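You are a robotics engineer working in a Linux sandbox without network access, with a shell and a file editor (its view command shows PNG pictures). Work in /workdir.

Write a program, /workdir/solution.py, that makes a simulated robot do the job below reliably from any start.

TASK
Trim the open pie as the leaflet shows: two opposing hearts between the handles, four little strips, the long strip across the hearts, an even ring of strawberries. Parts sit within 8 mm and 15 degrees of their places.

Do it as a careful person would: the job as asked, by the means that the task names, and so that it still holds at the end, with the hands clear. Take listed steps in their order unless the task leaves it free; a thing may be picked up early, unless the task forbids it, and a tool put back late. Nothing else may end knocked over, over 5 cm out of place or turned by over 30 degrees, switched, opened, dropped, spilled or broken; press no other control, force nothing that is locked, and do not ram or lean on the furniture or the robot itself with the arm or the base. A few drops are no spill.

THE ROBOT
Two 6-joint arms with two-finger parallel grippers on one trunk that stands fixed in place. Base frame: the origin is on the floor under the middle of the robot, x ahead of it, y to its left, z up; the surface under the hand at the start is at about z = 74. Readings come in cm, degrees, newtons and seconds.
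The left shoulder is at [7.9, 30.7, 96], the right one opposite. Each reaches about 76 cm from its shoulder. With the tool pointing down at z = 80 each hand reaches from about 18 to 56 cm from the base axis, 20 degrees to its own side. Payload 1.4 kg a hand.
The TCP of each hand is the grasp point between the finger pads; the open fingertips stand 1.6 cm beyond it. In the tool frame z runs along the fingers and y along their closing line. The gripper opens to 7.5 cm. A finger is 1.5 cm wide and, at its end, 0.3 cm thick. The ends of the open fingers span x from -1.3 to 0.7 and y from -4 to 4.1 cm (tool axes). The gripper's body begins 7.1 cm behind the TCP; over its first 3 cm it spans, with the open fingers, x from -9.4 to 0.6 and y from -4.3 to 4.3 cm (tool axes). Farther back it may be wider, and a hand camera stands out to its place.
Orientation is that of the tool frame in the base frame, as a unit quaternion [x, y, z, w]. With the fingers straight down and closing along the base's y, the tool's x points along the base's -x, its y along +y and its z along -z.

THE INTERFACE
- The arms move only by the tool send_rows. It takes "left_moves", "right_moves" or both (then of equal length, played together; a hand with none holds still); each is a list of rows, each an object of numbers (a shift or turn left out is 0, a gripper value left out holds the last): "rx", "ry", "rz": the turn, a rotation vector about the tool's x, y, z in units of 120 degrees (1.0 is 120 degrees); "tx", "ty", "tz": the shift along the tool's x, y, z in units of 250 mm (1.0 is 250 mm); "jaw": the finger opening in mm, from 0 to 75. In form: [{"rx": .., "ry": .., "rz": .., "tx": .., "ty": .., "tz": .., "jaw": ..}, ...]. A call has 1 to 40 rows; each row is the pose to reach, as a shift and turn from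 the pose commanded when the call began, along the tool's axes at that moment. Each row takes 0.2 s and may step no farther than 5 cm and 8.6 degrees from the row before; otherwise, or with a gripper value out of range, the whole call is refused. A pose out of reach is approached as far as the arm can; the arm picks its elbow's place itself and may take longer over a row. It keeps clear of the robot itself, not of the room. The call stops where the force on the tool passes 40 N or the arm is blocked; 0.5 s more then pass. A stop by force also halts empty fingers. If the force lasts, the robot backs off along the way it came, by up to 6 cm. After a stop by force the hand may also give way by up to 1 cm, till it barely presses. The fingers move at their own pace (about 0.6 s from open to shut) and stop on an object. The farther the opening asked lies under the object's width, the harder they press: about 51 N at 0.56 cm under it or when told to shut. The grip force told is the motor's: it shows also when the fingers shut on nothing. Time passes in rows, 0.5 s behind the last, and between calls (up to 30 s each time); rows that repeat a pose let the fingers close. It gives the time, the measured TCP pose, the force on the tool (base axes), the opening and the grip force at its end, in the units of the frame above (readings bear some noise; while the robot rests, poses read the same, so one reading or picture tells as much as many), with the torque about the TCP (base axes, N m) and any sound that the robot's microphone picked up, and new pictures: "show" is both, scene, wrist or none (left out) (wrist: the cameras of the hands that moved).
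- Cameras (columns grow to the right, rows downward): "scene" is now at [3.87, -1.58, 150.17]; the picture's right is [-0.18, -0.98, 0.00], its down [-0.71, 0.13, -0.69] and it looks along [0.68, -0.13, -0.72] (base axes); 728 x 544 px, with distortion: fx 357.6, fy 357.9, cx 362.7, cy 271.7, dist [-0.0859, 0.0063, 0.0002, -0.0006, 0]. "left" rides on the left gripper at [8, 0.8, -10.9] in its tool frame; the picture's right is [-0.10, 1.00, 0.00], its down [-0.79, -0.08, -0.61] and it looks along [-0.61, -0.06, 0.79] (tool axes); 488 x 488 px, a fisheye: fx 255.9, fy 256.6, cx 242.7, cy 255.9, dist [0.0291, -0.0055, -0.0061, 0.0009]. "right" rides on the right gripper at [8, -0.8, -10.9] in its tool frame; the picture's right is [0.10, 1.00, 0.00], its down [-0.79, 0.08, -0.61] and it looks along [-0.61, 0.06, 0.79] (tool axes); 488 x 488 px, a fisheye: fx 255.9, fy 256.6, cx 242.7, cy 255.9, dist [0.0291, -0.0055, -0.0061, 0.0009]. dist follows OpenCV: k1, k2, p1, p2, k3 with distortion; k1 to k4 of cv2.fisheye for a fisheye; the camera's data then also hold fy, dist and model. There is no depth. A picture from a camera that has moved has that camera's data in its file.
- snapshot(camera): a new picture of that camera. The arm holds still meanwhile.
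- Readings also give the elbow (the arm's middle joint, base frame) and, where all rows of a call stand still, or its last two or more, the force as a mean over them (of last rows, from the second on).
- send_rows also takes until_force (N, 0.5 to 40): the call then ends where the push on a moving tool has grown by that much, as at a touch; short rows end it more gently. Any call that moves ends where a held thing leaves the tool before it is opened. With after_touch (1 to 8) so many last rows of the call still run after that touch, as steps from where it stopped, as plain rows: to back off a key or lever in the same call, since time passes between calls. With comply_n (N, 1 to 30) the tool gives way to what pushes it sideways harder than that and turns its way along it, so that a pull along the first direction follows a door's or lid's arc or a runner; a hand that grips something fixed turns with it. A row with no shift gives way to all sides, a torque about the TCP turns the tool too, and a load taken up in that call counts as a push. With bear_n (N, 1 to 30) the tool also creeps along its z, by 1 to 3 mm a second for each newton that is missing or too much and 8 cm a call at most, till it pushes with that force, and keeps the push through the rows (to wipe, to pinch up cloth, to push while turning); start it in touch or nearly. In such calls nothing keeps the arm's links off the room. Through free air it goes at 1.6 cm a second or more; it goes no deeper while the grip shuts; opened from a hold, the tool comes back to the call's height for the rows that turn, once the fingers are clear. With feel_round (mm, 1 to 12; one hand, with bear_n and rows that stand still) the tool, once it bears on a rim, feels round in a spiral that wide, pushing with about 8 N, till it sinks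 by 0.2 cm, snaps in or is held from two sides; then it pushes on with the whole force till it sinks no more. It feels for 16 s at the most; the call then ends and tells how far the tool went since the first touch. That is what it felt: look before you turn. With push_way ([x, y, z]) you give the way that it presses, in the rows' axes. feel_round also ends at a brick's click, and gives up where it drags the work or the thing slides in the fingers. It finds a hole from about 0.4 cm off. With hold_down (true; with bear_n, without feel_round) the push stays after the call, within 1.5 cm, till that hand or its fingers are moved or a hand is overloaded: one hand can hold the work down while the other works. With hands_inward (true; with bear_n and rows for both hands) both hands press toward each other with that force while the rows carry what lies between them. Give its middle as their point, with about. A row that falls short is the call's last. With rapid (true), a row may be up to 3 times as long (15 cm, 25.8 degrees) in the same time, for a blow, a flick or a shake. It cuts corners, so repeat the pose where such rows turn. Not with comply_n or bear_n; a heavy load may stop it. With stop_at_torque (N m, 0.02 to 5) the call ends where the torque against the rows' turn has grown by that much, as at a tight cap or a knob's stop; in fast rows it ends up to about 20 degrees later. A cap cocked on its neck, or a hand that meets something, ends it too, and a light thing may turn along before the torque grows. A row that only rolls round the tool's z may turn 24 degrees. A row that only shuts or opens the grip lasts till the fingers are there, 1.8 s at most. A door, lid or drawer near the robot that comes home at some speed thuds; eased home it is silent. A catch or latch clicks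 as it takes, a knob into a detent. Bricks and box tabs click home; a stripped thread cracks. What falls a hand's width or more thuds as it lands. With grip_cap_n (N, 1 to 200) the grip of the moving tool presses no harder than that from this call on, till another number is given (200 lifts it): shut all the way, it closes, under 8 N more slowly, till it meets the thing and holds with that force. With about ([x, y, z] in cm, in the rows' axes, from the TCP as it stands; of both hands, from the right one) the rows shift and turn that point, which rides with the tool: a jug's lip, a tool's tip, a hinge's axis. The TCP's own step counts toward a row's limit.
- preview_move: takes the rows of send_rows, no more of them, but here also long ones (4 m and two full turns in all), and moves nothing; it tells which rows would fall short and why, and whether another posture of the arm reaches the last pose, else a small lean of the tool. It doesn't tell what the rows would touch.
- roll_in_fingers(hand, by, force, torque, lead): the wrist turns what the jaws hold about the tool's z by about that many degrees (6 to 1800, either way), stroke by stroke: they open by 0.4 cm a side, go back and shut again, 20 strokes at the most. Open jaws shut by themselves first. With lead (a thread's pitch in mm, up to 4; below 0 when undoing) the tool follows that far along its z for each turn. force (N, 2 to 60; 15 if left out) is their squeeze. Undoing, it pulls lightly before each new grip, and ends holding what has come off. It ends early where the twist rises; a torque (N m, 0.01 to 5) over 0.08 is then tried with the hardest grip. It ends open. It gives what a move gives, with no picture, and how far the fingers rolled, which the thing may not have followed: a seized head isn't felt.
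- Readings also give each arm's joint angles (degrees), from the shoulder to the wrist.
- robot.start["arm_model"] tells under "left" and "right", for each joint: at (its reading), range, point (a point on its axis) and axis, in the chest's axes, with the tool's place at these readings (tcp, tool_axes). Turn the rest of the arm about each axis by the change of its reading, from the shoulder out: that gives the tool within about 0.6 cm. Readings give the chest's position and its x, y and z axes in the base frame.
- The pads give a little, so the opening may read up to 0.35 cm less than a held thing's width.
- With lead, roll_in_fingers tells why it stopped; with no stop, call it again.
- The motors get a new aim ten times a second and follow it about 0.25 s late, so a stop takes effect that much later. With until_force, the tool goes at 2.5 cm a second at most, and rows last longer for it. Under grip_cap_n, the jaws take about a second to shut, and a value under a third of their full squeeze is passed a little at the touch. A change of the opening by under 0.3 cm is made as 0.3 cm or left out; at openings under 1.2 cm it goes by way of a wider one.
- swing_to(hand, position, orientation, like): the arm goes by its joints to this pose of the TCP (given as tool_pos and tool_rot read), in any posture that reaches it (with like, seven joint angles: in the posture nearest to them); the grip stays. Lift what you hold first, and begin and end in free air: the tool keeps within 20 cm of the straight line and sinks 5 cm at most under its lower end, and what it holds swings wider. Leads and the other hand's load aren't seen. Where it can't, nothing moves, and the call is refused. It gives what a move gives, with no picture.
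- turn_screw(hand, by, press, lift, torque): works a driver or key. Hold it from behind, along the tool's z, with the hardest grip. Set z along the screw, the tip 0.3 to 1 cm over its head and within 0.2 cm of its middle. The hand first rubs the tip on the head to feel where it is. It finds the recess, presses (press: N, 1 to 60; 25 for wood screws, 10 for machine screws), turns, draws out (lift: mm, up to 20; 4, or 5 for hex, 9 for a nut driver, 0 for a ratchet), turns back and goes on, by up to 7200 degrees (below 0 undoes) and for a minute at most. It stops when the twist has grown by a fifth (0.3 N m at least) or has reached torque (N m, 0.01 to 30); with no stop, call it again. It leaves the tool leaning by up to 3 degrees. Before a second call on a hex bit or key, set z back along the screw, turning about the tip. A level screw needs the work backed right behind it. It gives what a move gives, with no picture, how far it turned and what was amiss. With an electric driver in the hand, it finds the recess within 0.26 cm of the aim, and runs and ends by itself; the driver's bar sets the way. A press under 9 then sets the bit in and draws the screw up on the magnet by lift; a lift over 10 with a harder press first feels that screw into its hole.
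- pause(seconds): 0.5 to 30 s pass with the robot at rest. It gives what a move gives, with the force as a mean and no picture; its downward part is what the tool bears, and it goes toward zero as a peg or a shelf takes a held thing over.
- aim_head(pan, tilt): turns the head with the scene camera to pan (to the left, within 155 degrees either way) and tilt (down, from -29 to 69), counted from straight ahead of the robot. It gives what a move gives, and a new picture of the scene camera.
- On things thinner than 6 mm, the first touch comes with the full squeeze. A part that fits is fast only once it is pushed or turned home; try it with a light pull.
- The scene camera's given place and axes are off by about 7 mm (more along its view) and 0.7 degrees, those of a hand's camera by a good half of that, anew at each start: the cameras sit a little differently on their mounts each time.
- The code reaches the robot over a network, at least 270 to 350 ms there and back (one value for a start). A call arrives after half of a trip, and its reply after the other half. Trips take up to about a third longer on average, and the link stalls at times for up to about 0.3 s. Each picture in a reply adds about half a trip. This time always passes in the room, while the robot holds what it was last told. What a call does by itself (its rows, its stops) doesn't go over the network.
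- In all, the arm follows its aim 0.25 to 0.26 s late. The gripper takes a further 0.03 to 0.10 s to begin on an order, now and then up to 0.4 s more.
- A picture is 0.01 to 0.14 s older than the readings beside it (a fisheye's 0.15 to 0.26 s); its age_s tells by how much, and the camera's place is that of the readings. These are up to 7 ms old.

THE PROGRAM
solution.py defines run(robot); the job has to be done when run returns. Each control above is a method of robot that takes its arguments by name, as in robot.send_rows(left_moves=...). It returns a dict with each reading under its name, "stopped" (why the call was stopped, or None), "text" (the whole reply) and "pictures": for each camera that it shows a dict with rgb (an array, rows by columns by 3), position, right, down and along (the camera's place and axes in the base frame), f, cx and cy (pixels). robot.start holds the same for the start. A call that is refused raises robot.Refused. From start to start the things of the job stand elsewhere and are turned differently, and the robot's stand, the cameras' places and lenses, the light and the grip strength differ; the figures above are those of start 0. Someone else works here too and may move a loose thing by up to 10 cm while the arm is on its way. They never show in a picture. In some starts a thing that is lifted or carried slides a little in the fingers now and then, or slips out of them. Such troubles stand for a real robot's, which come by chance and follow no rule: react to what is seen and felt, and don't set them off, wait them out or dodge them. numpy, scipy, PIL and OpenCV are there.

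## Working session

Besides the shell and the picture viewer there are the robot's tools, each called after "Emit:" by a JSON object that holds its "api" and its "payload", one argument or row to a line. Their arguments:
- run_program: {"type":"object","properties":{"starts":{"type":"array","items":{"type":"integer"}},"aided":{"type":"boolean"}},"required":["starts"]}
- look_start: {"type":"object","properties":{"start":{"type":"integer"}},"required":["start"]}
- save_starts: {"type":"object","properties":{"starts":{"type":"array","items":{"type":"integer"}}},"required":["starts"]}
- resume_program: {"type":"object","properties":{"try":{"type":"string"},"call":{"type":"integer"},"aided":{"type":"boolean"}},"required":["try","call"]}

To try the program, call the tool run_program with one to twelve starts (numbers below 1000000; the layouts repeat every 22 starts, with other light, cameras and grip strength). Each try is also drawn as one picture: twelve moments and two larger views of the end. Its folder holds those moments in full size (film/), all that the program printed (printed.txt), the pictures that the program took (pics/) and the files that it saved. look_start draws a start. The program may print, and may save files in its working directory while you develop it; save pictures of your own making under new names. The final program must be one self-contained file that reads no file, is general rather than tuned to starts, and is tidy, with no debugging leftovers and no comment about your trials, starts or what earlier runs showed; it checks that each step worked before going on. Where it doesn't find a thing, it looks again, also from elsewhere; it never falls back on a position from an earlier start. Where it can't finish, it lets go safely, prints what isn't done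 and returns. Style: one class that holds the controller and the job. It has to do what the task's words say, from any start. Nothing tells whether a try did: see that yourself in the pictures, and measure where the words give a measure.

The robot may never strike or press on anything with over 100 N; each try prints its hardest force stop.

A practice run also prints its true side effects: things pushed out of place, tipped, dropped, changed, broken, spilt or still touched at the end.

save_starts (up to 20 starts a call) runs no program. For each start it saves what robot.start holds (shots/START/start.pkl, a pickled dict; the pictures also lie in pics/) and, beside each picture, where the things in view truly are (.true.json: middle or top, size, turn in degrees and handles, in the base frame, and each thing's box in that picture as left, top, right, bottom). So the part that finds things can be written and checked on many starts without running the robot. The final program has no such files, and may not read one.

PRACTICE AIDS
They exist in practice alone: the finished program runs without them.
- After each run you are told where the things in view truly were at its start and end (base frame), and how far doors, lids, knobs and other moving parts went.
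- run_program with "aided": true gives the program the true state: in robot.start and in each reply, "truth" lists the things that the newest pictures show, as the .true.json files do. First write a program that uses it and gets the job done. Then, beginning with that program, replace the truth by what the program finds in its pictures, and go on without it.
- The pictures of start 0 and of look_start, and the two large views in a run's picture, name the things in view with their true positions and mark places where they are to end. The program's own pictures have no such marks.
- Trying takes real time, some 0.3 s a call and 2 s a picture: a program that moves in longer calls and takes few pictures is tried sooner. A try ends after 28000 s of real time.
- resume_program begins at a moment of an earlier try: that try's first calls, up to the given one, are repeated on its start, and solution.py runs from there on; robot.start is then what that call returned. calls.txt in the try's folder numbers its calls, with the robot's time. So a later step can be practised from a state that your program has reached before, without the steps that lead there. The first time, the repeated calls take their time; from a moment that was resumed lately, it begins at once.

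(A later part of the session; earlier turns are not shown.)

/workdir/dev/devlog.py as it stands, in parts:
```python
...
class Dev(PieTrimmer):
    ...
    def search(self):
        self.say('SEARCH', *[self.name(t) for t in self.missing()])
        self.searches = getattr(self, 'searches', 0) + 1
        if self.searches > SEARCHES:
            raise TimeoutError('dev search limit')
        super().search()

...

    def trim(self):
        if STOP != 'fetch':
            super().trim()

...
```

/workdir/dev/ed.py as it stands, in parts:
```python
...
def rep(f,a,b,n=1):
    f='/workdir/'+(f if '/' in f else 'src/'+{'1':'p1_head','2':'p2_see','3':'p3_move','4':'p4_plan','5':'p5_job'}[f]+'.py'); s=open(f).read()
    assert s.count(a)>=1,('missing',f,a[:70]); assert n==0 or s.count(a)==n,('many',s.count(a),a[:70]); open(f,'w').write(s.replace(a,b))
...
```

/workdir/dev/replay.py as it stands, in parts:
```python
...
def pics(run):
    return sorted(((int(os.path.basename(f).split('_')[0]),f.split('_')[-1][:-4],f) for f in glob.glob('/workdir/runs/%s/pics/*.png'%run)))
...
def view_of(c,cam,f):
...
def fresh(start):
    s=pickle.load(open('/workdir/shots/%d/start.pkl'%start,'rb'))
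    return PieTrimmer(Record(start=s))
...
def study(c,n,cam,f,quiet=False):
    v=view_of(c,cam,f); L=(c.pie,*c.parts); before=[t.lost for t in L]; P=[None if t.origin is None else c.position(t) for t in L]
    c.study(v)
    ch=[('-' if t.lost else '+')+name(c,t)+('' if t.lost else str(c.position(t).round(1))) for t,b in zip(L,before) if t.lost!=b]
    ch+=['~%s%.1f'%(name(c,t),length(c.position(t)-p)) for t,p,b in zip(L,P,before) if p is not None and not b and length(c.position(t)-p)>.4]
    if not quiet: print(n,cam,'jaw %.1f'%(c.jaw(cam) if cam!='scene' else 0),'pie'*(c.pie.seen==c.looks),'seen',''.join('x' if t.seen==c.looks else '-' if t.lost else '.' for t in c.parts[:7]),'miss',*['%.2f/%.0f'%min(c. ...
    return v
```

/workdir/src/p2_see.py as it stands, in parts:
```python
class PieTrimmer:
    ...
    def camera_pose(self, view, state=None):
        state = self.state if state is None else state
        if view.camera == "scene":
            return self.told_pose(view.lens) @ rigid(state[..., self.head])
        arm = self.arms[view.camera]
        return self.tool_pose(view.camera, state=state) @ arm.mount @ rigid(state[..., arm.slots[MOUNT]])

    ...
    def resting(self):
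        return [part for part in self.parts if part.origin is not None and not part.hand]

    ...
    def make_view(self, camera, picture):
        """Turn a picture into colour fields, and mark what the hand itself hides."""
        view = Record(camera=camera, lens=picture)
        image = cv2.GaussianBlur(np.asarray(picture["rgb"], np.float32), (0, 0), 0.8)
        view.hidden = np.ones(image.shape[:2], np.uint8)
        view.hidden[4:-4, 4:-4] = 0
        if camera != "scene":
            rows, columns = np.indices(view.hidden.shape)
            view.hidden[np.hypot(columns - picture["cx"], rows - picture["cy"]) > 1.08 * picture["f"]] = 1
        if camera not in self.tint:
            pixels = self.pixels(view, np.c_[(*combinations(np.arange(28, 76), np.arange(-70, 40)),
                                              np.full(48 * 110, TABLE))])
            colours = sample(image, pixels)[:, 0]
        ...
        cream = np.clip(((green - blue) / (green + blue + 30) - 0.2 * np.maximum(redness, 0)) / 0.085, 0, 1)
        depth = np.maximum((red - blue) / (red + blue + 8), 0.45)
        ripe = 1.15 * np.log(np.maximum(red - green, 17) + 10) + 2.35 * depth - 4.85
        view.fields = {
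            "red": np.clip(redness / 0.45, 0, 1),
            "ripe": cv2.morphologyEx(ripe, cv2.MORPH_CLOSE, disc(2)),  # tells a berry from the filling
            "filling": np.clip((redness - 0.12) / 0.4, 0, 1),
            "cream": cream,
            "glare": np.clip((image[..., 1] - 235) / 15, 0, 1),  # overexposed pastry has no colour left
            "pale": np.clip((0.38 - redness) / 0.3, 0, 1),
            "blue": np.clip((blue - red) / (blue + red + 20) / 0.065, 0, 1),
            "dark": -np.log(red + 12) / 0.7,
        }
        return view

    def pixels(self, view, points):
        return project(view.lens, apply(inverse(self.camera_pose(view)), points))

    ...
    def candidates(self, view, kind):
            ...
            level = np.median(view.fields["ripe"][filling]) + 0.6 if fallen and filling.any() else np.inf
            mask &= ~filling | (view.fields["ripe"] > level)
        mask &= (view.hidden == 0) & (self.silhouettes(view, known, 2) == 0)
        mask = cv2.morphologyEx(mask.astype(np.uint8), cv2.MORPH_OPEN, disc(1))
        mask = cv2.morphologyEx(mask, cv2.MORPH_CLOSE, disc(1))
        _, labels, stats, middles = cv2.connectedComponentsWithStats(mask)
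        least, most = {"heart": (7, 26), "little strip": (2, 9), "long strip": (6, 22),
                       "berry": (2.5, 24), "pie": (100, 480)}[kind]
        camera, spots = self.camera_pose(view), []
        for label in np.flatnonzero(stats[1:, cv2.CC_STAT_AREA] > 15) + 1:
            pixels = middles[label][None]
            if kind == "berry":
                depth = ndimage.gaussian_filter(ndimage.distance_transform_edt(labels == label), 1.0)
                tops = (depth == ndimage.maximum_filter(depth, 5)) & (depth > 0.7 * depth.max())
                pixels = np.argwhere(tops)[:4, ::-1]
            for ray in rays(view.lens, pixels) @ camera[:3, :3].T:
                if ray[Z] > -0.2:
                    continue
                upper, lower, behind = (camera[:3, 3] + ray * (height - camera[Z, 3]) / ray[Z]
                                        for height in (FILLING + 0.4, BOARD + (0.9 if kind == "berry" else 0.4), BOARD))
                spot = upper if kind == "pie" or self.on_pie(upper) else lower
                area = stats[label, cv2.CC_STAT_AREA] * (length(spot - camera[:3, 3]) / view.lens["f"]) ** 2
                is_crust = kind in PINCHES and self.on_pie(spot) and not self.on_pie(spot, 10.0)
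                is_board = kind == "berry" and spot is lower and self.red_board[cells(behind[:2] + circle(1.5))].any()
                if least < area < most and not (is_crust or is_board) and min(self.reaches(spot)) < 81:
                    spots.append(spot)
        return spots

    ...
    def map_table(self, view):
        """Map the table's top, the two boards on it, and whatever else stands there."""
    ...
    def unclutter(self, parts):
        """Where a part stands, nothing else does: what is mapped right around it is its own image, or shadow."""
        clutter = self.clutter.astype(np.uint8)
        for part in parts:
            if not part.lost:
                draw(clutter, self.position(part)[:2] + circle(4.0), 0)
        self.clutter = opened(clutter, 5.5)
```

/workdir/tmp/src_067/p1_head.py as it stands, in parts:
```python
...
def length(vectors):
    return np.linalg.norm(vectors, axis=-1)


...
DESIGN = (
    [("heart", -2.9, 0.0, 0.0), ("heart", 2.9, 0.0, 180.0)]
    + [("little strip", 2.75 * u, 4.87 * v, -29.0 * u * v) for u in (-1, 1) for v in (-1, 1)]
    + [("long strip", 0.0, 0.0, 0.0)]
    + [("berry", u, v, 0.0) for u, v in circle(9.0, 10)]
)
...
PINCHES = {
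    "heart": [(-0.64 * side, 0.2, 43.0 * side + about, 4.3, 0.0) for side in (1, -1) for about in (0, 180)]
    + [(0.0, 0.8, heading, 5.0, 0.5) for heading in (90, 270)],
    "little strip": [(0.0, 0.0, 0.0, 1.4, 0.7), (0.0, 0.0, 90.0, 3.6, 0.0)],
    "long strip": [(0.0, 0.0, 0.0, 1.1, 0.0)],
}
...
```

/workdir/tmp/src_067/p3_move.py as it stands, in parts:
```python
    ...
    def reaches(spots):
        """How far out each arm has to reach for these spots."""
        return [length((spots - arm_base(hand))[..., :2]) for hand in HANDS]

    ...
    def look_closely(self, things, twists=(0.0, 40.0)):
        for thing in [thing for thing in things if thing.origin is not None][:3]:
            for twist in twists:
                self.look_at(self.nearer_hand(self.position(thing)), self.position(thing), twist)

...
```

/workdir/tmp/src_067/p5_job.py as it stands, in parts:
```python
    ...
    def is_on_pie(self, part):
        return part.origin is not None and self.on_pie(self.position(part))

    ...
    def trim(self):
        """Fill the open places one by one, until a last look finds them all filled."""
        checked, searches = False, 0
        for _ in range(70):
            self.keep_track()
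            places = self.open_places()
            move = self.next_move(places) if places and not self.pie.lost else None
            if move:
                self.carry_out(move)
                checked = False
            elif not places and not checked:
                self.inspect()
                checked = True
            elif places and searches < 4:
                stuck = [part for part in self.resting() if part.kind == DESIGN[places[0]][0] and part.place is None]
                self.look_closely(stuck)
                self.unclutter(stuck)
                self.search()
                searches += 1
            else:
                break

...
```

```bash
cd /workdir && cat src/p3_move.py; cat dev/replay.py; cat tmp/light2.py; cat dev/ed.py
```

```text
    # ---- Moving ----

    def call(self, control, **arguments):
        """Use one of the robot's controls, and keep its readings."""
        before = {hand: self.joints(hand)[0] for hand in HANDS}
        self.reading = getattr(self.robot, control)(**arguments)
        for hand, arm in self.arms.items():
            arm.lean = np.clip(arm.lean + (self.joints(hand)[0] - before[hand]) / BACKLASH, -1, 1)

    def swing(self, hand, q):
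        """Go by the robot's own means. After that it is known which pose the next rows count from."""
        pose = shift(arm_base(hand)) @ forward(q)
        self.call("swing_to", hand=hand, position=pose[:3, 3].tolist(),
                  orientation=Rotation.from_matrix(pose[:3, :3]).as_quat().tolist())
        self.arms[hand].command, self.arms[hand].in_step = q, not self.reading["stopped"]

    def with_lead(self, hand, path, push):
        """What to ask of the joints so that they follow a path in spite of their friction and of a push
        that the tool is to exert. Also gives the way in which each joint moves last, if it clearly does."""
        arm, steps = self.arms[hand], np.diff(path, axis=0)
        ways = np.sign(steps) * (abs(steps) > 0.002) * (np.ptp(path, axis=0) > 0.08)
        ways[0] = ways[1]
        levers = (forward(path[-1] + np.eye(6))[:, :3, 3] - forward(path[-1])[:3, 3]) * np.degrees(0.01)
        middle = arm.sag + levers @ push / STIFFNESS
        lead, last, asked = arm.command - path[0], np.zeros(6), []
        for q, way in zip(path[1:], ways):
            last = np.where(way == 0, last, way)
            wanted = np.where(last == 0, np.clip(lead, middle - arm.lag, middle + arm.lag), middle + last * arm.lag)
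            lead = lead + np.clip(wanted - lead, -0.75, 0.75)
            asked.append(q + lead)
        return np.array(asked), last * (last * (path[-1] - path[len(path) // 2]) > 0.1)

    def send(self, paths, jaw=None, look=False, pace=1.0, pushes=None):
        """Lead the arms along paths of joint readings, easing in and out."""
        paths = {hand: np.vstack([self.joints(hand), path]) for hand, path in paths.items()}
        steps = np.array([unrigid(inverse(forward(path[:-1])) @ forward(path[1:])) for path in paths.values()])
        turns = np.array([abs(np.diff(path, axis=0)).max(1) for path in paths.values()])
        effort = np.max([length(steps[..., :3]) / 2.8, length(steps[..., 3:]) / 5.8, turns / 8.0], (0, 1)) / pace
        run = np.r_[0, np.cumsum(effort + 1e-6)]
        legs = int(run[-1] / 20) + 1
        count = int(run[-1] / legs) + 3
        speed = np.r_[0, 0, np.minimum(np.minimum(np.arange(count), np.arange(count)[::-1]) + 1, 3), 0]
        for leg in range(legs):
            pictured = look and leg == legs - 1
            at = (leg + np.cumsum(np.r_[speed, [0] * pictured]) / speed.sum()) * run[-1] / legs
            moves, asked, ways = {}, {}, {}
            for hand, path in paths.items():
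                part = np.transpose([np.interp(at, run, joint) for joint in path.T])
                asked[hand], ways[hand] = self.with_lead(hand, part, pushes[hand] if pushes else np.zeros(3))
                rows = unrigid(inverse(forward(self.arms[hand].command)) @ forward(asked[hand])) / ROW_UNITS
                grip = {} if jaw is None else {"jaw": 10.0 * jaw}
                moves[hand + "_moves"] = [dict(zip(ROW_KEYS, row.tolist()), **grip) for row in rows]
            self.call("send_rows", **moves, show="wrist" if pictured else "none")
            for hand in paths:
                self.note_arrival(hand, asked[hand][-1], ways[hand] * (pushes is None))
            if self.mishap():
                raise Trouble(self.mishap())
        for hand in paths if look else ():
            self.study(self.make_view(hand, self.reading["pictures"][hand]))

    def mishap(self):
        return self.reading["stopped"] or "out of reach" in self.reading["text"] and "a pose was out of reach"

    def note_arrival(self, hand, asked, way):
        """Keep track of the commanded pose, and learn how far the joints trail it."""
        arm, q = self.arms[hand], self.joints(hand)
        arm.command, arm.parked = asked, False
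        if self.mishap():
            arm.command, arm.in_step = q + arm.sag, False
        elif q[2] > 20:
            error = np.clip(asked - q - arm.sag - way * arm.lag, -0.4, 0.4) * (way != 0)
            arm.sag += 0.2 * error
            arm.lag = np.clip(arm.lag + 0.1 * error * way, 0.5 * FRICTION_LAG, 2.5 * FRICTION_LAG)

    def set_jaw(self, hand, opening):
        self.call("send_rows", **{hand + "_moves": [{"jaw": 10.0 * min(opening, 7.5)}] * 2}, show="none")
        self.note_arrival(hand, self.arms[hand].command, np.zeros(6))

    def feels_grip(self, hand, least):
        """Whether the fingers press with this force. Where one reading leaves a doubt, up to three are taken."""
        forces = [self.reading[hand + "_grip_force"]]
        while len(forces) < 3 and abs(np.mean(forces) - least) < 0.3:
            self.call("pause", seconds=0.5)
            forces.append(self.reading[hand + "_grip_force"])
        return np.mean(forces) > least

    def pinch(self, hand, hold):
        """Take hold of soft food: one shortest step from just beside it, and from a little nearer if that is loose.

        Fingers that are held back from the opening asked press on, so less is asked than the step that they make.
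        If they press hard before that step, the thing does not lie between them as it should.
        """
        squeezes = 0.12 + 0.07 * np.arange(4) if hold.width > NARROW else 0.065 + 0.025 * np.arange(8)
        for attempt, squeeze in enumerate(squeezes):
            if attempt:
                self.set_jaw(hand, hold.jaw)
            self.set_jaw(hand, hold.width - squeeze + JAW_STEP)
            if self.reading[hand + "_grip_force"] > 3.0:
                break
            start = self.jaw(hand)
            rounded_up = start - NARROW > 0.6 * JAW_STEP
            self.set_jaw(hand, max(start - 0.72 * JAW_STEP, NARROW) if rounded_up else start - JAW_STEP + 0.03)
            self.call("pause", seconds=0.5)
            if self.feels_grip(hand, 0.85):
                return True
        return False

    def line(self, hand, pose):
        """The joints' path for a straight move to a pose."""
        start, parts = self.tool_pose(hand), np.linspace(0, 1, 9)[1:, None]
        path = self.joints_for(hand, start @ rigid(parts * unrigid(inverse(start) @ pose)))
        swivel = path[-1, 0] - self.joints(hand)[0]
        path[:, 0] += parts[:, 0] * BACKLASH * (np.sign(swivel) - self.arms[hand].lean) * (abs(swivel) > 0.08)
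        return np.clip(path, JOINT_LOW - 2, JOINT_HIGH + 2)

    def reach(self, hand, pose, **options):
        self.send({hand: self.line(hand, pose)}, pace=0.5, **options)

    def settle(self, hand, pose):
        """Go straight to a pose, and make up for what the joints fall short by."""
        for within in (0.18, 0.2, 0.25, 0.3):
            self.reach(hand, pose)
            miss = self.tool_pose(hand)[:3, 3] - pose[:3, 3]
            if length(miss) < within:
                break
        if length(miss / [0.6, 0.6, 1.0]) > 1:
            raise Trouble("the hand fell short of its aim")

    def come_down(self, hand, target, above):
        """Stop just short of a pose until the hand's camera confirms the aim, then go down to it."""
        for _ in range(3):
            self.reach(hand, backed(target(), above), look=True)
            if length(self.tool_pose(hand)[:2, 3] - backed(target(), above)[:2, 3]) < 0.4:
                break
        self.settle(hand, target())

    def hover(self, hand, pose, **options):
        self.travel(hand, self.joints_for(hand, backed(pose, HOVER)), look=True, **options)

    def rise(self, hand, **options):
        self.reach(hand, backed(self.tool_pose(hand), HOVER), **options)

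    def travel(self, hand, q, **options):
        """Go to other joint readings, in an arc that is high enough to clear what lies between."""
        arm = self.arms[hand]
        if not arm.in_step:
            with contextlib.suppress(self.robot.Refused):
                self.swing(hand, self.joints(hand))
        points = np.vstack(hand_points(max(self.jaw(hand), options.get("jaw", 0.0))))
        if arm.held:
            points = np.vstack([points, apply(arm.held.seat, SHAPES[arm.held.thing.kind])])
        heights, parts = self.heights()[-1], np.linspace(0, 1, 25)[1:, None]
        straight = self.joints(hand) + parts * (np.clip(q, JOINT_LOW, JOINT_HIGH) - self.joints(hand))
        arc = np.minimum(1.5 * np.sin(np.pi * parts), 1) * [0, -1, 0, 0, 0, 0]

        def risk(lift):
            room = clearance(apply(self.tool_pose(hand, straight + lift * arc), points), heights)
            return np.sum(np.maximum(2.0 - room, 0) ** 2) + 0.3 * lift

        self.send({hand: straight + min((0, 2, 4, 7, 10, 14, 19, 25), key=risk) * arc}, **options)

    def park(self, hands=HANDS):
        for hand in hands:
            arm, q = self.arms[hand], PARKED * [SIDE[hand], 1, 1, 1, 1, 1]
            if self.looks == 0:
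                self.swing(hand, q)
            elif not arm.parked:
                self.travel(hand, q)
            arm.parked = True

    def make_way_for(self, hand):
        self.park(other for other in HANDS if other != hand)

    # ---- Looking about ----

    def survey(self, pan, tilt):
        self.park()
        self.call("aim_head", pan=pan, tilt=tilt)
        self.spread[self.head, self.head] += (0.15 * HEAD_SPREAD) ** 2
        view = self.make_view("scene", self.reading["pictures"]["scene"])
        self.study(view)
        return view

    def look_at(self, hand, spot, twist=0.0):
        """Take a close picture of a spot from a safe height."""
        aside, tilt, distance = combinations([0, -20, 20, -45, 45], np.arange(-20, 55, 7), [10, 13, 16, 20, 25, 32, 40])
        heading = bearing(spot - arm_base(hand)) + twist + aside
        tools = shift(spot) @ hand_turn(heading, tilt) @ shift(np.c_[0 * tilt - 1.5, 0 * tilt, -distance])
        costs = self.awkwardness(hand, tools) + distance / 8 + abs(aside) / 40
        costs[clearance(apply(tools, np.vstack(hand_points(4.0))), np.maximum(self.heights()[-1], CRUST)) < 4] = np.inf
        if np.isfinite(costs.min()):
            self.make_way_for(hand)
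            self.attempt(self.travel, hand, self.joints_for(hand, tools[np.argmin(costs)]), jaw=5.0, look=True)

    @staticmethod
    def reaches(spots):
        """How far out each arm has to reach for these spots."""
        return [length((spots - arm_base(hand))[..., :2]) for hand in HANDS]

    def nearer_hand(self, spot):
        return HANDS[np.argmin(self.reaches(spot))]

    def look_closely(self, things, twists=(0.0, 40.0)):
        for thing in [thing for thing in things if thing.origin is not None][:3]:
            for twist in twists:
                self.look_at(self.nearer_hand(self.position(thing)), self.position(thing), twist)

    def missing(self):
        return [thing for thing in (self.pie, *self.parts) if thing.lost]

    def search(self):
        """Seek the lost things: where they were last, then from the head, then all over the table."""
        self.look_closely(self.missing(), twists=[0.0])
        for aim in HEAD_AIMS:
            if self.missing():
                self.survey(*aim)
        for thing in self.missing():
            thing.sought = True
        self.look_closely(self.missing(), twists=[45.0, -45.0])
        for y, x in zip(*combinations(np.arange(-70.0, 45.0, 22.0), [40.0, 62.0])):
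            spot = np.array([x, y, BOARD])
            if self.missing() and self.table[cells(spot)]:
                self.look_at(self.nearer_hand(spot), spot)

    def keep_track(self):
        """Whatever has gone missing may now be in the way, so it is sought at once."""
        if not all(thing.sought for thing in self.missing()):
            self.search()

    def get_bearings(self, pan, tilt):
        """Map the table, and let each hand's camera see the things from several sides to learn its errors."""
        self.park()
        self.call("aim_head", pan=pan, tilt=tilt)
        view = self.make_view("scene", self.reading["pictures"]["scene"])
        self.map_table(view)
        self.study(view)
        if self.pie.lost:
            self.search()
        if self.pie.lost:
            raise Trouble("the pie was not found")
        for hand in HANDS:
            spots = [self.position(self.pie) + [0, 0, FILLING - TABLE]]
            others = [self.position(part) for part in self.resting() if self.nearer_hand(self.position(part)) == hand]
            for twist in (0.0, 45.0, -45.0, 0.0, 30.0):
                self.look_at(hand, spots[-1], twist)
                spots.append(max(others + spots[:1], key=lambda spot: length(spot - np.array(spots)).min()))
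        self.map_table(self.survey(pan, tilt))
import sys; sys.path.insert(0,'/workdir/dev')
from off import *
from scipy.optimize import least_squares
def pics(run):
    return sorted(((int(os.path.basename(f).split('_')[0]),f.split('_')[-1][:-4],f) for f in glob.glob('/workdir/runs/%s/pics/*.png'%run)))
def load(f):
    p=json.load(open(f[:-3]+'json')); p['rgb']=cv2.imread(f)[:,:,::-1].copy(); return p
def angles(hand,q):
    s=SIDE[hand]; return [-s*q[0],q[1],0,q[2]+ELBOW_KINK,q[3]-ELBOW_KINK,90-s*q[4],-s*q[5]]
def view_of(c,cam,f):
    p=load(f)
    if cam=='scene':
        c.spread[c.head,c.head]+=(0.15*HEAD_SPREAD)**2
        return c.make_view(cam,p)
    arm=c.arms[cam]; before=c.joints(cam)[0]
    q=backward(inverse(shift(arm_base(cam)))@c.told_pose(p)@inverse(arm.mount))
    c.reading[cam+'_joint angles']=angles(cam,q); arm.lean=np.clip(arm.lean+(q[0]-before)/BACKLASH,-1,1)
    v=c.make_view(cam,p); best=[]
    for jaw in np.arange(1.0,7.6,0.1):
        tool=c.tool_pose(cam); m=np.zeros_like(v.hidden)
        for s in fingers(FINGER_END,jaw): fill_hull(m,c.pixels(v,apply(tool,s)),1)
        rim=cv2.dilate(m,disc(3))-m; d=v.fields['dark']
        best.append((d[m>0].mean()-d[rim>0].mean(),jaw))
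    c.reading[cam+'_gripper_width']=max(best)[1]
    return v
def fresh(start):
    s=pickle.load(open('/workdir/shots/%d/start.pkl'%start,'rb'))
    return PieTrimmer(Record(start=s))
def name(c,t): return 'pie' if t is c.pie else '%s%d'%(t.kind[:2],c.parts.index(t))
def study(c,n,cam,f,quiet=False):
    v=view_of(c,cam,f); L=(c.pie,*c.parts); before=[t.lost for t in L]; P=[None if t.origin is None else c.position(t) for t in L]
    c.study(v)
    ch=[('-' if t.lost else '+')+name(c,t)+('' if t.lost else str(c.position(t).round(1))) for t,b in zip(L,before) if t.lost!=b]
    ch+=['~%s%.1f'%(name(c,t),length(c.position(t)-p)) for t,p,b in zip(L,P,before) if p is not None and not b and length(c.position(t)-p)>.4]
    if not quiet: print(n,cam,'jaw %.1f'%(c.jaw(cam) if cam!='scene' else 0),'pie'*(c.pie.seen==c.looks),'seen',''.join('x' if t.seen==c.looks else '-' if t.lost else '.' for t in c.parts[:7]),'miss',*['%.2f/%.0f'%min(c.miss(t,i) for i in range(7) if DESIGN[i][0]==t.kind) for t in (c.parts[0],c.parts[1],c.parts[6]) if t.origin is not None],*ch)
    return v
import sys; sys.path.insert(0,'/workdir/dev')
from off import *
NAME = {'thick pastry heart': 'heart', 'little pastry strip': 'little strip', 'long pastry strip': 'long strip', 'hulled strawberry': 'berry'}
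class R: pass
for s in range(int(sys.argv[1]),int(sys.argv[2])):
    st=lib.load(s); r=R(); r.start=st; c=PieTrimmer(r)
    T=[t for t in json.load(open(f'shots/{s}/pics/000_scene.true.json'))['things'] if t['name'] in NAME]
    v=c.make_view('scene',st['pictures']['scene'])
    try: c.map_table(v)
    except Trouble as e: print(s,'TROUBLE',e); continue
    c.study(v)
    found=[p for p in c.parts if not p.lost]
    miss=[t for t in T if not any(p.kind==NAME[t['name']] and length(c.position(p)[:2]-t['centre'][:2])<4 for p in found)]
    extra=[p for p in found if not any(p.kind==NAME[t['name']] and length(c.position(p)[:2]-t['centre'][:2])<4 for t in T)]
    wrongfloor=[t['centre'] for t in T if np.ptp(c.ground[cells(np.array(t['centre'][:2])+circle(3.5))])==0 and abs(c.ground[cells(np.array(t['centre']))]-t['foot_top_z'][0])>.3]
    incl=[t['centre'] for t in T if c.clutter[cells(np.array(t['centre'][:2])+circle(2.0))].any()]
    print(s,'pie',not c.pie.lost,'truth',len(T),'found',len(found),'miss',''.join(t['name'].split()[-1][:3][-1] for t in miss),'extra',[(p.kind[:2],*c.position(p)[:2].round().astype(int).tolist()) for p in extra],'floor',len(wrongfloor),'inclutter',len(incl),'lying',sum(c.is_lying(p) for p in found),flush=True)
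    pickle.dump((np.clip(overlay(c,v,1),0,255).astype(np.uint8),mapim(c).astype(np.uint8)),open(f'/tmp/l{s}.pkl','wb'))
import sys
def rep(f,a,b,n=1):
    f='/workdir/'+(f if '/' in f else 'src/'+{'1':'p1_head','2':'p2_see','3':'p3_move','4':'p4_plan','5':'p5_job'}[f]+'.py'); s=open(f).read()
    assert s.count(a)>=1,('missing',f,a[:70]); assert n==0 or s.count(a)==n,('many',s.count(a),a[:70]); open(f,'w').write(s.replace(a,b))
def between(f,a,b,new):
    f='/workdir/'+(f if '/' in f else 'src/'+{'1':'p1_head','2':'p2_see','3':'p3_move','4':'p4_plan','5':'p5_job'}[f]+'.py'); s=open(f).read()
    assert s.count(a)==1,('start',s.count(a),a); i=s.index(a); j=s.index(b,i+1) if b else len(s); open(f,'w').write(s[:i]+new+s[j:])
```

```bash
cd /workdir && cat > tmp/g1.py <<'E'
import sys; sys.path.insert(0,'/workdir/dev')
from replay import *
np.set_printoptions(linewidth=220)
c=fresh(504); n,cam,f=[p for p in pics('067_start504') if p[0]>0][0]
c.map_table(view_of(c,cam,f)); v=study(c,n,cam,f,True)
print(c.tint)
px=c.pixels(v,np.array([[45.3,7.3,75.2]]))[0].round().astype(int); print(px)
rgb=v.lens['rgb']
for k in range(3): print(rgb[px[1]-6:px[1]+7,px[0]-6:px[0]+7,k])
cv2.imwrite('tmp/o.png',cv2.resize(rgb[150:450,100:620,::-1],None,fx=2.5,fy=2.5,interpolation=cv2.INTER_CUBIC))
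E
python tmp/g1.py
```

```text
{'scene': array([1.02, 0.99, 0.99], dtype=float32)}
[287 325]
[[213 249 255 255 254 255 255 237 198 208 220 224 229]
 [211 244 255 255 254 255 255 239 197 208 220 224 229]
 [210 243 255 255 255 255 255 238 197 207 219 224 231]
 [211 244 255 255 255 255 255 241 199 208 220 225 230]
 [213 247 255 255 255 255 255 242 199 208 219 225 231]
 [213 248 255 255 254 255 255 242 197 205 217 226 230]
 [214 248 255 255 255 255 255 240 193 204 217 225 230]
 [214 246 255 255 255 255 255 239 193 202 217 222 229]
 [214 244 255 255 255 255 255 238 192 201 217 223 231]
 [214 246 255 255 254 255 255 238 191 200 215 223 231]
 [214 247 255 255 255 255 255 243 195 200 214 222 229]
 [212 248 255 255 255 255 255 243 193 199 215 222 230]
 [212 244 255 255 255 255 255 245 193 196 215 223 229]]
[[ 97 178 252 253 254 254 252 171  92  78  78  76  77]
 [ 92 170 250 251 253 255 254 176  94  78  77  75  78]
 [ 89 167 249 252 255 255 253 175  95  78  77  76  79]
 [ 90 169 250 254 255 255 252 178  95  78  79  77  78]
 [ 91 171 253 255 255 255 252 181  97  78  78  76  78]
 [ 92 170 252 253 253 253 252 182  97  77  76  78  78]
 [ 94 171 252 255 255 254 253 181  95  77  77  78  79]
 [ 93 169 250 252 253 254 253 180  94  77  78  77  79]
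 [ 92 168 251 254 255 254 253 181  95  76  78  78  79]
 [ 93 169 251 253 253 253 252 184  97  77  77  78  82]
 [ 92 170 251 254 255 254 253 190 103  78  76  77  81]
 [ 90 169 253 254 255 255 254 191 101  76  78  78  81]
 [ 89 165 251 251 254 255 255 193 102  75  78  79  80]]
[[ 88 161 233 239 243 238 230 153  85  77  82  82  84]
 [ 85 155 232 238 243 241 233 157  85  77  81  82  84]
 [ 85 154 234 241 245 241 233 157  85  77  81  82  86]
 [ 86 157 237 244 246 241 232 160  86  79  83  83  85]
 [ 86 159 240 245 246 239 232 162  88  79  83  84  85]
 [ 86 159 240 243 243 238 232 164  88  77  81  85  85]
 [ 88 159 238 243 244 237 232 163  85  77  81  85  86]
 [ 87 155 234 239 241 237 231 162  86  76  82  84  85]
 [ 87 152 233 238 241 238 232 162  86  76  82  83  86]
 [ 88 155 233 237 238 236 231 164  87  76  81  83  87]
 [ 88 157 233 237 239 236 233 172  93  78  81  82  85]
 [ 86 157 235 237 239 239 234 172  92  77  82  83  87]
 [ 86 154 234 234 239 241 238 176  92  74  82  84  86]]
```

View /workdir/tmp/o.png

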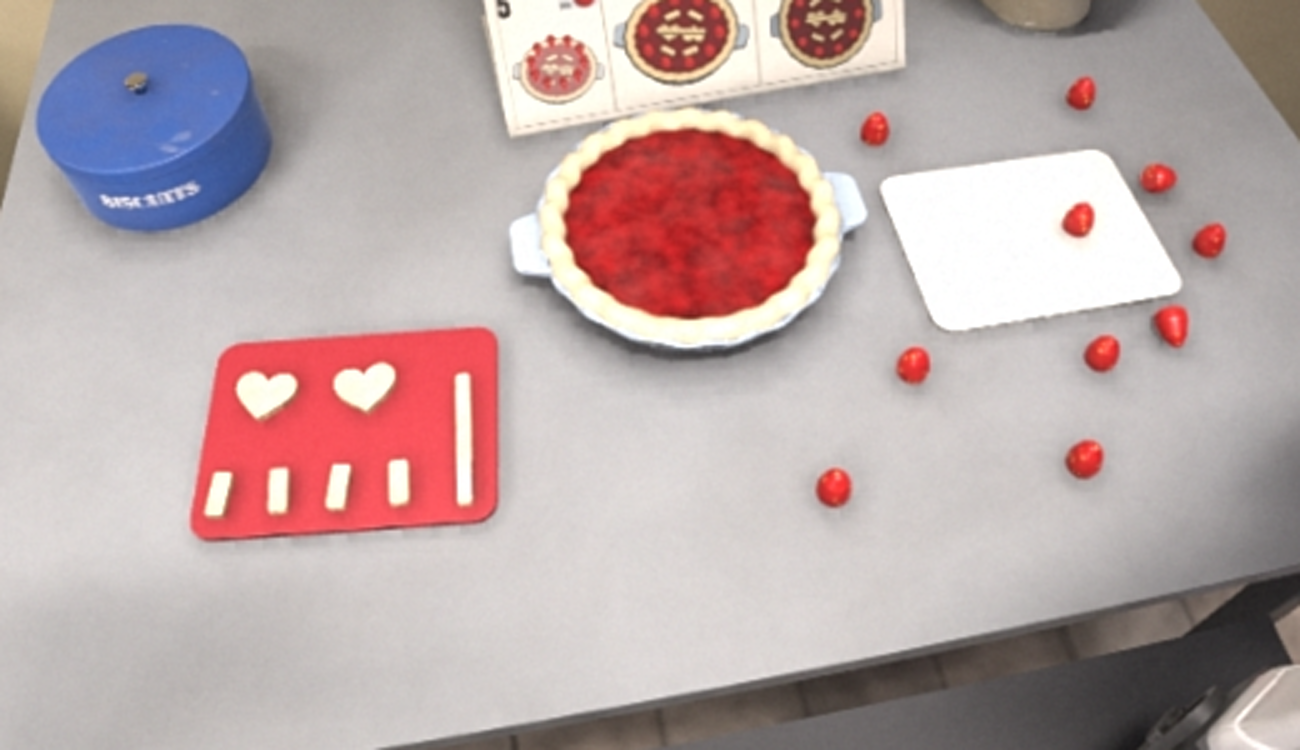

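```bash
cd /workdir && ls -t tmp/*.py | head -12; for f in $(ls -t tmp/*.py | sed -n 2,6p); do echo "== $f"; head -40 $f; done; nproc
```

```text
tmp/g1.py
tmp/r504c.py
tmp/past.py
tmp/tone.py
tmp/r504b.py
tmp/r504.py
tmp/final_067.py
tmp/light2.py
tmp/light.py
tmp/t403.py
tmp/clut2.py
tmp/clut.py
== tmp/r504c.py
import sys; sys.path.insert(0,'/workdir/dev')
from replay import *
c=fresh(504); n,cam,f=[p for p in pics('067_start504') if p[0]>0][0]
c.map_table(view_of(c,cam,f)); v=study(c,n,cam,f,True)
mask=(np.maximum(v.fields['cream'],v.fields['glare'])>.55).astype(np.uint8)
mask=cv2.morphologyEx(cv2.morphologyEx(mask,cv2.MORPH_OPEN,disc(1)),cv2.MORPH_CLOSE,disc(1))
print(c.candidates(v,'long strip'))
g=c.best_guess(v,c.parts[6],np.array([45.3,7.3,75.2])); print(g.misfit,g.guess)
sl=np.s_[270:380,165:310]
ims=[v.lens['rgb'][sl].astype(float)]+[np.dstack([x[sl]]*3)*255. for x in (v.fields['glare'],v.fields['pale'],mask)]
cv2.imwrite('tmp/o.png',cv2.resize(np.clip(grid(ims,4),0,255).astype(np.uint8)[:,:,::-1],None,fx=3,fy=3,interpolation=0))
== tmp/past.py
import sys; sys.path.insert(0,'/workdir/dev')
from off import *
part=int(sys.argv[1])
tags=[os.path.basename(d) for d in sorted(glob.glob('runs/0[46]*_start*')) if glob.glob(d+'/s003_scene.pkl')]
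seen=set(); T=[]
for t in tags[::-1]:
    s=t.split('start')[1]
    if s not in seen: seen.add(s); T.append(t)
T=[t for t in T if t.split('start')[1] in ('53','64','402','27')]+T
rng=np.random.default_rng(part); t0=time.time(); R=[]
for t in T[part::2]:
    L=[l for l in looks(t) if l[0]>8]
    if len(L)<40: continue
    S=[l for l in L if l[1]=='scene']; H=[l for l in L if l[1]!='scene']
    for n,cam in S[:1]+[H[i] for i in sorted(rng.choice(min(len(H),45),5,replace=False))]:
        if time.time()-t0>520: break
        c,v=step(t,n,cam); c.study(v); eye=c.camera_pose(v)[:3,3]
        real=[(p.kind,c.position(p)) for p in c.parts[:7] if not p.lost and not p.hand]
        if any(p.lost for p in c.parts[:7]): continue
        for kind in PINCHES:
            same=[p for p in c.parts if p.kind==kind and not p.hand and not c.is_on_pie(p)]
            spare=c.new_thing(kind)
            for p in same: p.lost=True
            for s in c.candidates(v,kind):
                g=c.best_guess(v,spare,s)
                if g.misfit<.35:
                    ok=any(k==kind and length(q[:2]-s[:2])<1.5 for k,q in real)
                    R.append(dict(tag=t,n=n,cam=cam,kind=kind,ok=ok,misfit=g.misfit,res=v.lens['f']/length(s-eye),spot=s,open=c.is_open_table(s),table=bool(c.table[cells(s)]),red=bool(c.red_board[cells(s)]),pie=c.on_pie(s)))
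            for p in same: p.lost=False
pickle.dump(R,open('tmp/past%d.pkl'%part,'wb')); print(t,len(R))
== tmp/tone.py
import sys; sys.path.insert(0,'/workdir/dev')
from off import *
tags=[os.path.basename(d) for d in sorted(glob.glob('runs/0[46]*_start*')) if glob.glob(d+'/s003_scene.pkl')]
seen=set(); T=[]
for t in tags[::-1]:
    s=t.split('start')[1]
    if s not in seen: seen.add(s); T.append(t)
R=[]
for t in T:
    L=looks(t); L=[l for l in L if l[0]>15][:40:4]+[l for l in L if l[1]=='scene'][1:2]
    for n,cam in L:
        c,v=step(t,n,cam)
        if cam!='scene': c.hide_hand(v)
        for p in c.parts[:2]:
            if p.lost or p.hand: continue
            q=c.position(p)+[0,0,.4]; rel=apply(inverse(c.camera_pose(v)),q[None])
            if unit(rel)[0,2]<.6: continue
            u=c.pixels(v,q[None]).round().astype(int)[0]
            if not(5<u[0]<v.hidden.shape[1]-5 and 5<u[1]<v.hidden.shape[0]-5) or v.hidden[u[1],u[0]] or v.fields['pale'][u[1],u[0]]<.6: continue
            r,g,b=v.image[u[1],u[0]]; raw=v.lens['rgb'][u[1],u[0]]
            R.append((int(t.split('start')[1]),cam=='scene',*raw,(g-b)/(g+b+30)-.2*max((r-g)/(r+g+8),0)))
R=np.array(R,float); np.save('tmp/tone.npy',R)
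for lo in range(60,256,15):
    m=(R[:,3]>=lo)&(R[:,3]<lo+15)
    if m.any(): print(lo,m.sum(),np.percentile(R[m,5],[2,10,50,90]).round(3),'scene',int(R[m,1].sum()))
m=(R[:,5]<.055)&(R[:,3]>200); print(sorted(set(map(tuple,R[m,:2].astype(int).tolist()))))
== tmp/r504b.py
import sys; sys.path.insert(0,'/workdir/dev')
from replay import *
c=fresh(504); P=[p for p in pics('067_start504') if p[0]>0]
A=[];B=[]
for n,cam,f in P[:24]:
    if n==3: c.map_table(view_of(c,cam,f))
    v=study(c,n,cam,f,True)
    if n in (3,6,19,44,49):
        im=v.lens['rgb'].astype(float); cr=np.dstack([v.fields['cream']>0.55,v.fields['pale']>0.55,v.fields['red']>0.55])*255.
        if cam=='scene': im,cr=im[56:,100:588],cr[56:,100:588]
        else: im,cr=im[::-1,::-1],cr[::-1,::-1]
        A.append(cv2.resize(im,None,fx=.8,fy=.8));B.append(cv2.resize(cr,None,fx=.8,fy=.8))
        if n==3:
            for p in ([51.3,22.6,75.6],[50.4,14.3,75.6],[47,18,74.8],[40,0,74]):
                u=c.pixels(v,np.array([p])+[-.5,1.2,0]).round().astype(int)[0]; print(p,v.lens['rgb'][u[1],u[0]])
cv2.imwrite('tmp/o.png',np.clip(grid(A+B,5),0,255).astype(np.uint8)[:,:,::-1])
== tmp/r504.py
import sys; sys.path.insert(0,'/workdir/dev')
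from replay import *
c=fresh(504); P=[p for p in pics('067_start504') if p[0]>0]
ims=[]
for n,cam,f in P[:26]:
    if n==3: c.map_table(view_of(c,cam,f))
    v=study(c,n,cam,f)
    if n==3: ims.append(overlay(c,v,2)[300:900,200:1300]); print(c.tint)
    if cam=='scene' and 3<n<20: c.map_table(v)
for t in (c.pie,*c.parts): print(name(c,t),t.lost,None if t.origin is None else (c.position(t).round(1),round(c.yaw(t))))
cv2.imwrite('tmp/o.png',np.clip(grid(ims+[mapim(c)],1),0,255).astype(np.uint8)[:1050,:,::-1])
2
```

```bash
cd /workdir && python - <<'E'
import sys; sys.path.insert(0,'dev')
from ed import *
rep('2','''        image = cv2.GaussianBlur(np.asarray(picture["rgb"], np.float32), (0, 0), 0.8)
''','''        raw = np.asarray(picture["rgb"], np.float32)
        image = cv2.GaussianBlur(raw, (0, 0), 0.8)
''')
rep('2','np.clip((image[..., 1] - 235) / 15, 0, 1)','np.clip((raw[..., 1] - 235) / 15, 0, 1)')
rep('2','''        camera, spots = self.camera_pose(view), []
''','''        farthest = 40.0 if kind in PINCHES and view.camera != "scene" else np.inf
        camera, spots = self.camera_pose(view), []
''')
rep('2','''                area = stats[label, cv2.CC_STAT_AREA] * (length(spot - camera[:3, 3]) / view.lens["f"]) ** 2
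''','''                distance = length(spot - camera[:3, 3])
                area = stats[label, cv2.CC_STAT_AREA] * (distance / view.lens["f"]) ** 2
''')
rep('2','''                if least < area < most and not (is_crust or is_board) and min(self.reaches(spot)) < 81:
''','''                is_near = distance < farthest and min(self.reaches(spot)) < 81
                if least < area < most and is_near and not (is_crust or is_board):
''')
rep('5','''                stuck = [part for part in self.resting() if part.kind == DESIGN[places[0]][0] and part.place is None]
                self.look_closely(stuck)
                self.unclutter(stuck)
                self.search()
                searches += 1
''','''                self.look_again(DESIGN[places[0]][0])
                searches += 1
''')
rep('5','''    def trim(self):
''','''    def look_again(self, kind):
        """No part of a kind can be taken: look at them closely, forget those that do not show, and search anew."""
        stuck, looks = [part for part in self.resting() if part.kind == kind and part.place is None], self.looks
        self.look_closely(stuck)
        for part in stuck:
            if part.seen <= looks and not part.lost and not self.is_on_pie(part):
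                part.origin, part.lost = None, True
        self.unclutter(stuck)
        self.search()

    def trim(self):
''')
E
cat dev/build.py; head -30 dev/off.py; cat dev/devlog.py | head -80
```

```text
import sys,glob
core=''.join(open(f).read() for f in sorted(glob.glob('/workdir/src/p?_*.py')))
mode=sys.argv[1] if len(sys.argv)>1 else 'dev'
if mode!='final':
    core+='\nVERBOSE, STOP = %r, %r\n'%('v' in sys.argv[2:],mode)+open('/workdir/dev/devlog.py').read()
if mode.startswith('x'):
    core+=open('/workdir/dev/%s.py'%mode).read()
compile(core,'solution.py','exec')
open('/workdir/solution.py','w').write(core); print(mode,len(core.splitlines()),'lines')
import sys,pickle,time,json,glob,os; sys.path.insert(0,'/workdir/dev')
import lib
exec(''.join(open(f).read() for f in sorted(glob.glob('/workdir/src/p?_*.py')))+'\nVERBOSE,STOP=False,""\n'+open('/workdir/dev/devlog.py').read())
def overlay(c,view,k=2,gain=1.25):
    im=cv2.resize(np.ascontiguousarray(view.lens['rgb']),None,fx=k,fy=k,interpolation=cv2.INTER_CUBIC).astype(float)*gain
    im[cv2.resize(view.hidden,None,fx=k,fy=k,interpolation=0)>0]+=[0,0,40]
    cam=c.camera_pose(view); L=[t for t in (c.pie,*c.parts) if t.origin is not None]
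    if view.camera!='scene': L.append(Record(kind='fingers',origin=np.eye(4),hand=view.camera,seen=c.looks,lost=False))
    for t in L:
        rel=inverse(cam)@c.pose(t)
        if unit(rel[:3,3])[2]<.2: continue
        col=(0,255,0) if t.seen==c.looks else (255,0,255) if t.lost else (255,255,0)
        if t.kind=='berry' and c.is_lying(t) and t.seen==c.looks: col=(0,255,255)
        for P,N,*_ in c.edges_of(view,t,inverse(rel)[:3,3]):
            for u,v in (project(view.lens,apply(rel,P))+.5)*k:
                if 0<=u<im.shape[1]-1 and 0<=v<im.shape[0]-1: im[int(v):int(v)+1+(k>1),int(u):int(u)+1+(k>1)]=col
    return im if view.camera=='scene' else im[::-1,::-1]
def mapim(c):
    im=np.zeros(MAP_SHAPE+(3,)); im[c.table]=110; im[c.ground>74.1]=(200,200,120); im[c.clutter]=(60,60,200)
    for t in (c.pie,*c.parts):
        if t.origin is not None: draw(im,apply(c.pose(t),SHAPES[t.kind]),(255,0,255) if t.lost else (0,255,255) if t.kind=='berry' and c.is_lying(t) else (200,0,0) if t.kind in('berry','pie') else (255,255,255))
    return im[::-1,::-1]
def unplain(x,memo):
    if isinstance(x,dict):
        if '__rec__' in x:
            if x['__rec__'] not in memo: memo[x['__rec__']]=Record(**{k:unplain(v,memo) for k,v in x.items() if k!='__rec__'})
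            return memo[x['__rec__']]
        return {k:unplain(v,memo) for k,v in x.items()}
    if isinstance(x,list): return [unplain(v,memo) for v in x]
    return x


import pickle, time, traceback, os
LIMIT, SEARCHES = 3000, 8
np.set_printoptions(precision=2, suppress=True, linewidth=200)
NAME = {'thick pastry heart': 'heart', 'little pastry strip': 'little strip', 'long pastry strip': 'long strip', 'hulled strawberry': 'berry', 'open strawberry pie': 'pie'}


def wrap(angle, period=360.0):
    return (angle + period / 2) % period - period / 2


def plain(x):
    if isinstance(x, Record):
        return {'__rec__': id(x), **{k: plain(v) for k, v in x.__dict__.items()}}
    if isinstance(x, dict):
        return {k: plain(v) for k, v in x.items()}
    if isinstance(x, list):
        return [plain(v) for v in x]
    return x


class Dev(PieTrimmer):
    n = 0
    stage = ''
    maps = None

    def say(self, *a):
        print('%3d %5.1f' % (self.n, self.reading['t']), *a, flush=True)

    def name(self, t):
        return 'pie' if t is self.pie else '%s%d' % (t.kind.replace(' ', '_'), self.parts.index(t))

    def call(self, control, **a):
        self.n += 1
        if self.reading['t'] > LIMIT:
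            raise TimeoutError('dev time limit')
        super().call(control, **a)
        self.calls = getattr(self, 'calls', [])
        self.calls.append(dict(n=self.n, control=control, stage=self.stage, cmd={h: self.arms[h].command.copy() for h in HANDS}, hands=[h for h in HANDS if h + '_moves' in a],
                               r={k: v for k, v in self.reading.items() if k != 'pictures'}))
        if self.reading['stopped']:
            self.say('STOPPED', self.reading['stopped'])

    def dump(self, name):
        d = {k: v for k, v in self.__dict__.items() if k not in ('robot', 'calls', 'ground', 'table', 'clutter', 'reserved', 'red_board', 'maps')}
        d['reading'] = dict(self.reading, pictures={c: {k: v for k, v in p.items() if k != 'rgb'} for c, p in self.reading['pictures'].items()})
        d['maps'] = [cv2.imencode('.png', m.astype(np.uint8))[1] for m in (self.ground > 74.1, self.table, self.clutter, self.reserved, self.red_board)]
        pickle.dump(plain(d), open(name, 'wb'))

    def study(self, view):
        self.dump('s%03d_%s.pkl' % (self.n, view.camera))
        before = [t.lost for t in (self.pie, *self.parts)]
        cam = self.camera_pose(view)
        t0 = time.process_time()
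        super().study(view)
        now = self.camera_pose(view)
        ch = [('-' if t.lost else '+') + self.name(t) for t, b in zip((self.pie, *self.parts), before) if t.lost != b]
        held = view.camera != 'scene' and self.arms[view.camera].held
        self.say('   look', view.camera, self.stage, '%.1fs' % (time.process_time() - t0), 'cam', unrigid(inverse(cam) @ now), 'seen', sum(t.seen == self.looks for t in self.parts), 'pie' * (self.pie.seen == self.looks), *ch,
                 *(('held', held.thing.seen == self.looks, self.state[held.thing.slots]) if held else ()))

    def truth_of(self, t):
        T = [x for x in self.reading.get('truth') or [] if NAME.get(x['name']) == t.kind]
        if T:
            x = min(T, key=lambda x: length(self.position(t)[:2] - x['centre'][:2]))
            return 'true %s yaw %s tilt %s' % (x['centre'], x['yaw'], x['tilt'])
        return ''

    def reach(self, hand, pose, **o):
        super().reach(hand, pose, **o)
        if VERBOSE:
            self.say('      reach err', self.tool_pose(hand)[:3, 3] - pose[:3, 3], unrigid(inverse(pose) @ self.tool_pose(hand))[3:], 'F', self.reading[hand + '_ft_force'])

    def settle(self, hand, pose):
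        super().settle(hand, pose)
        self.say('     settled', self.tool_pose(hand)[:3, 3] - pose[:3, 3])

    def set_jaw(self, hand, *a):
        super().set_jaw(hand, *a)
```

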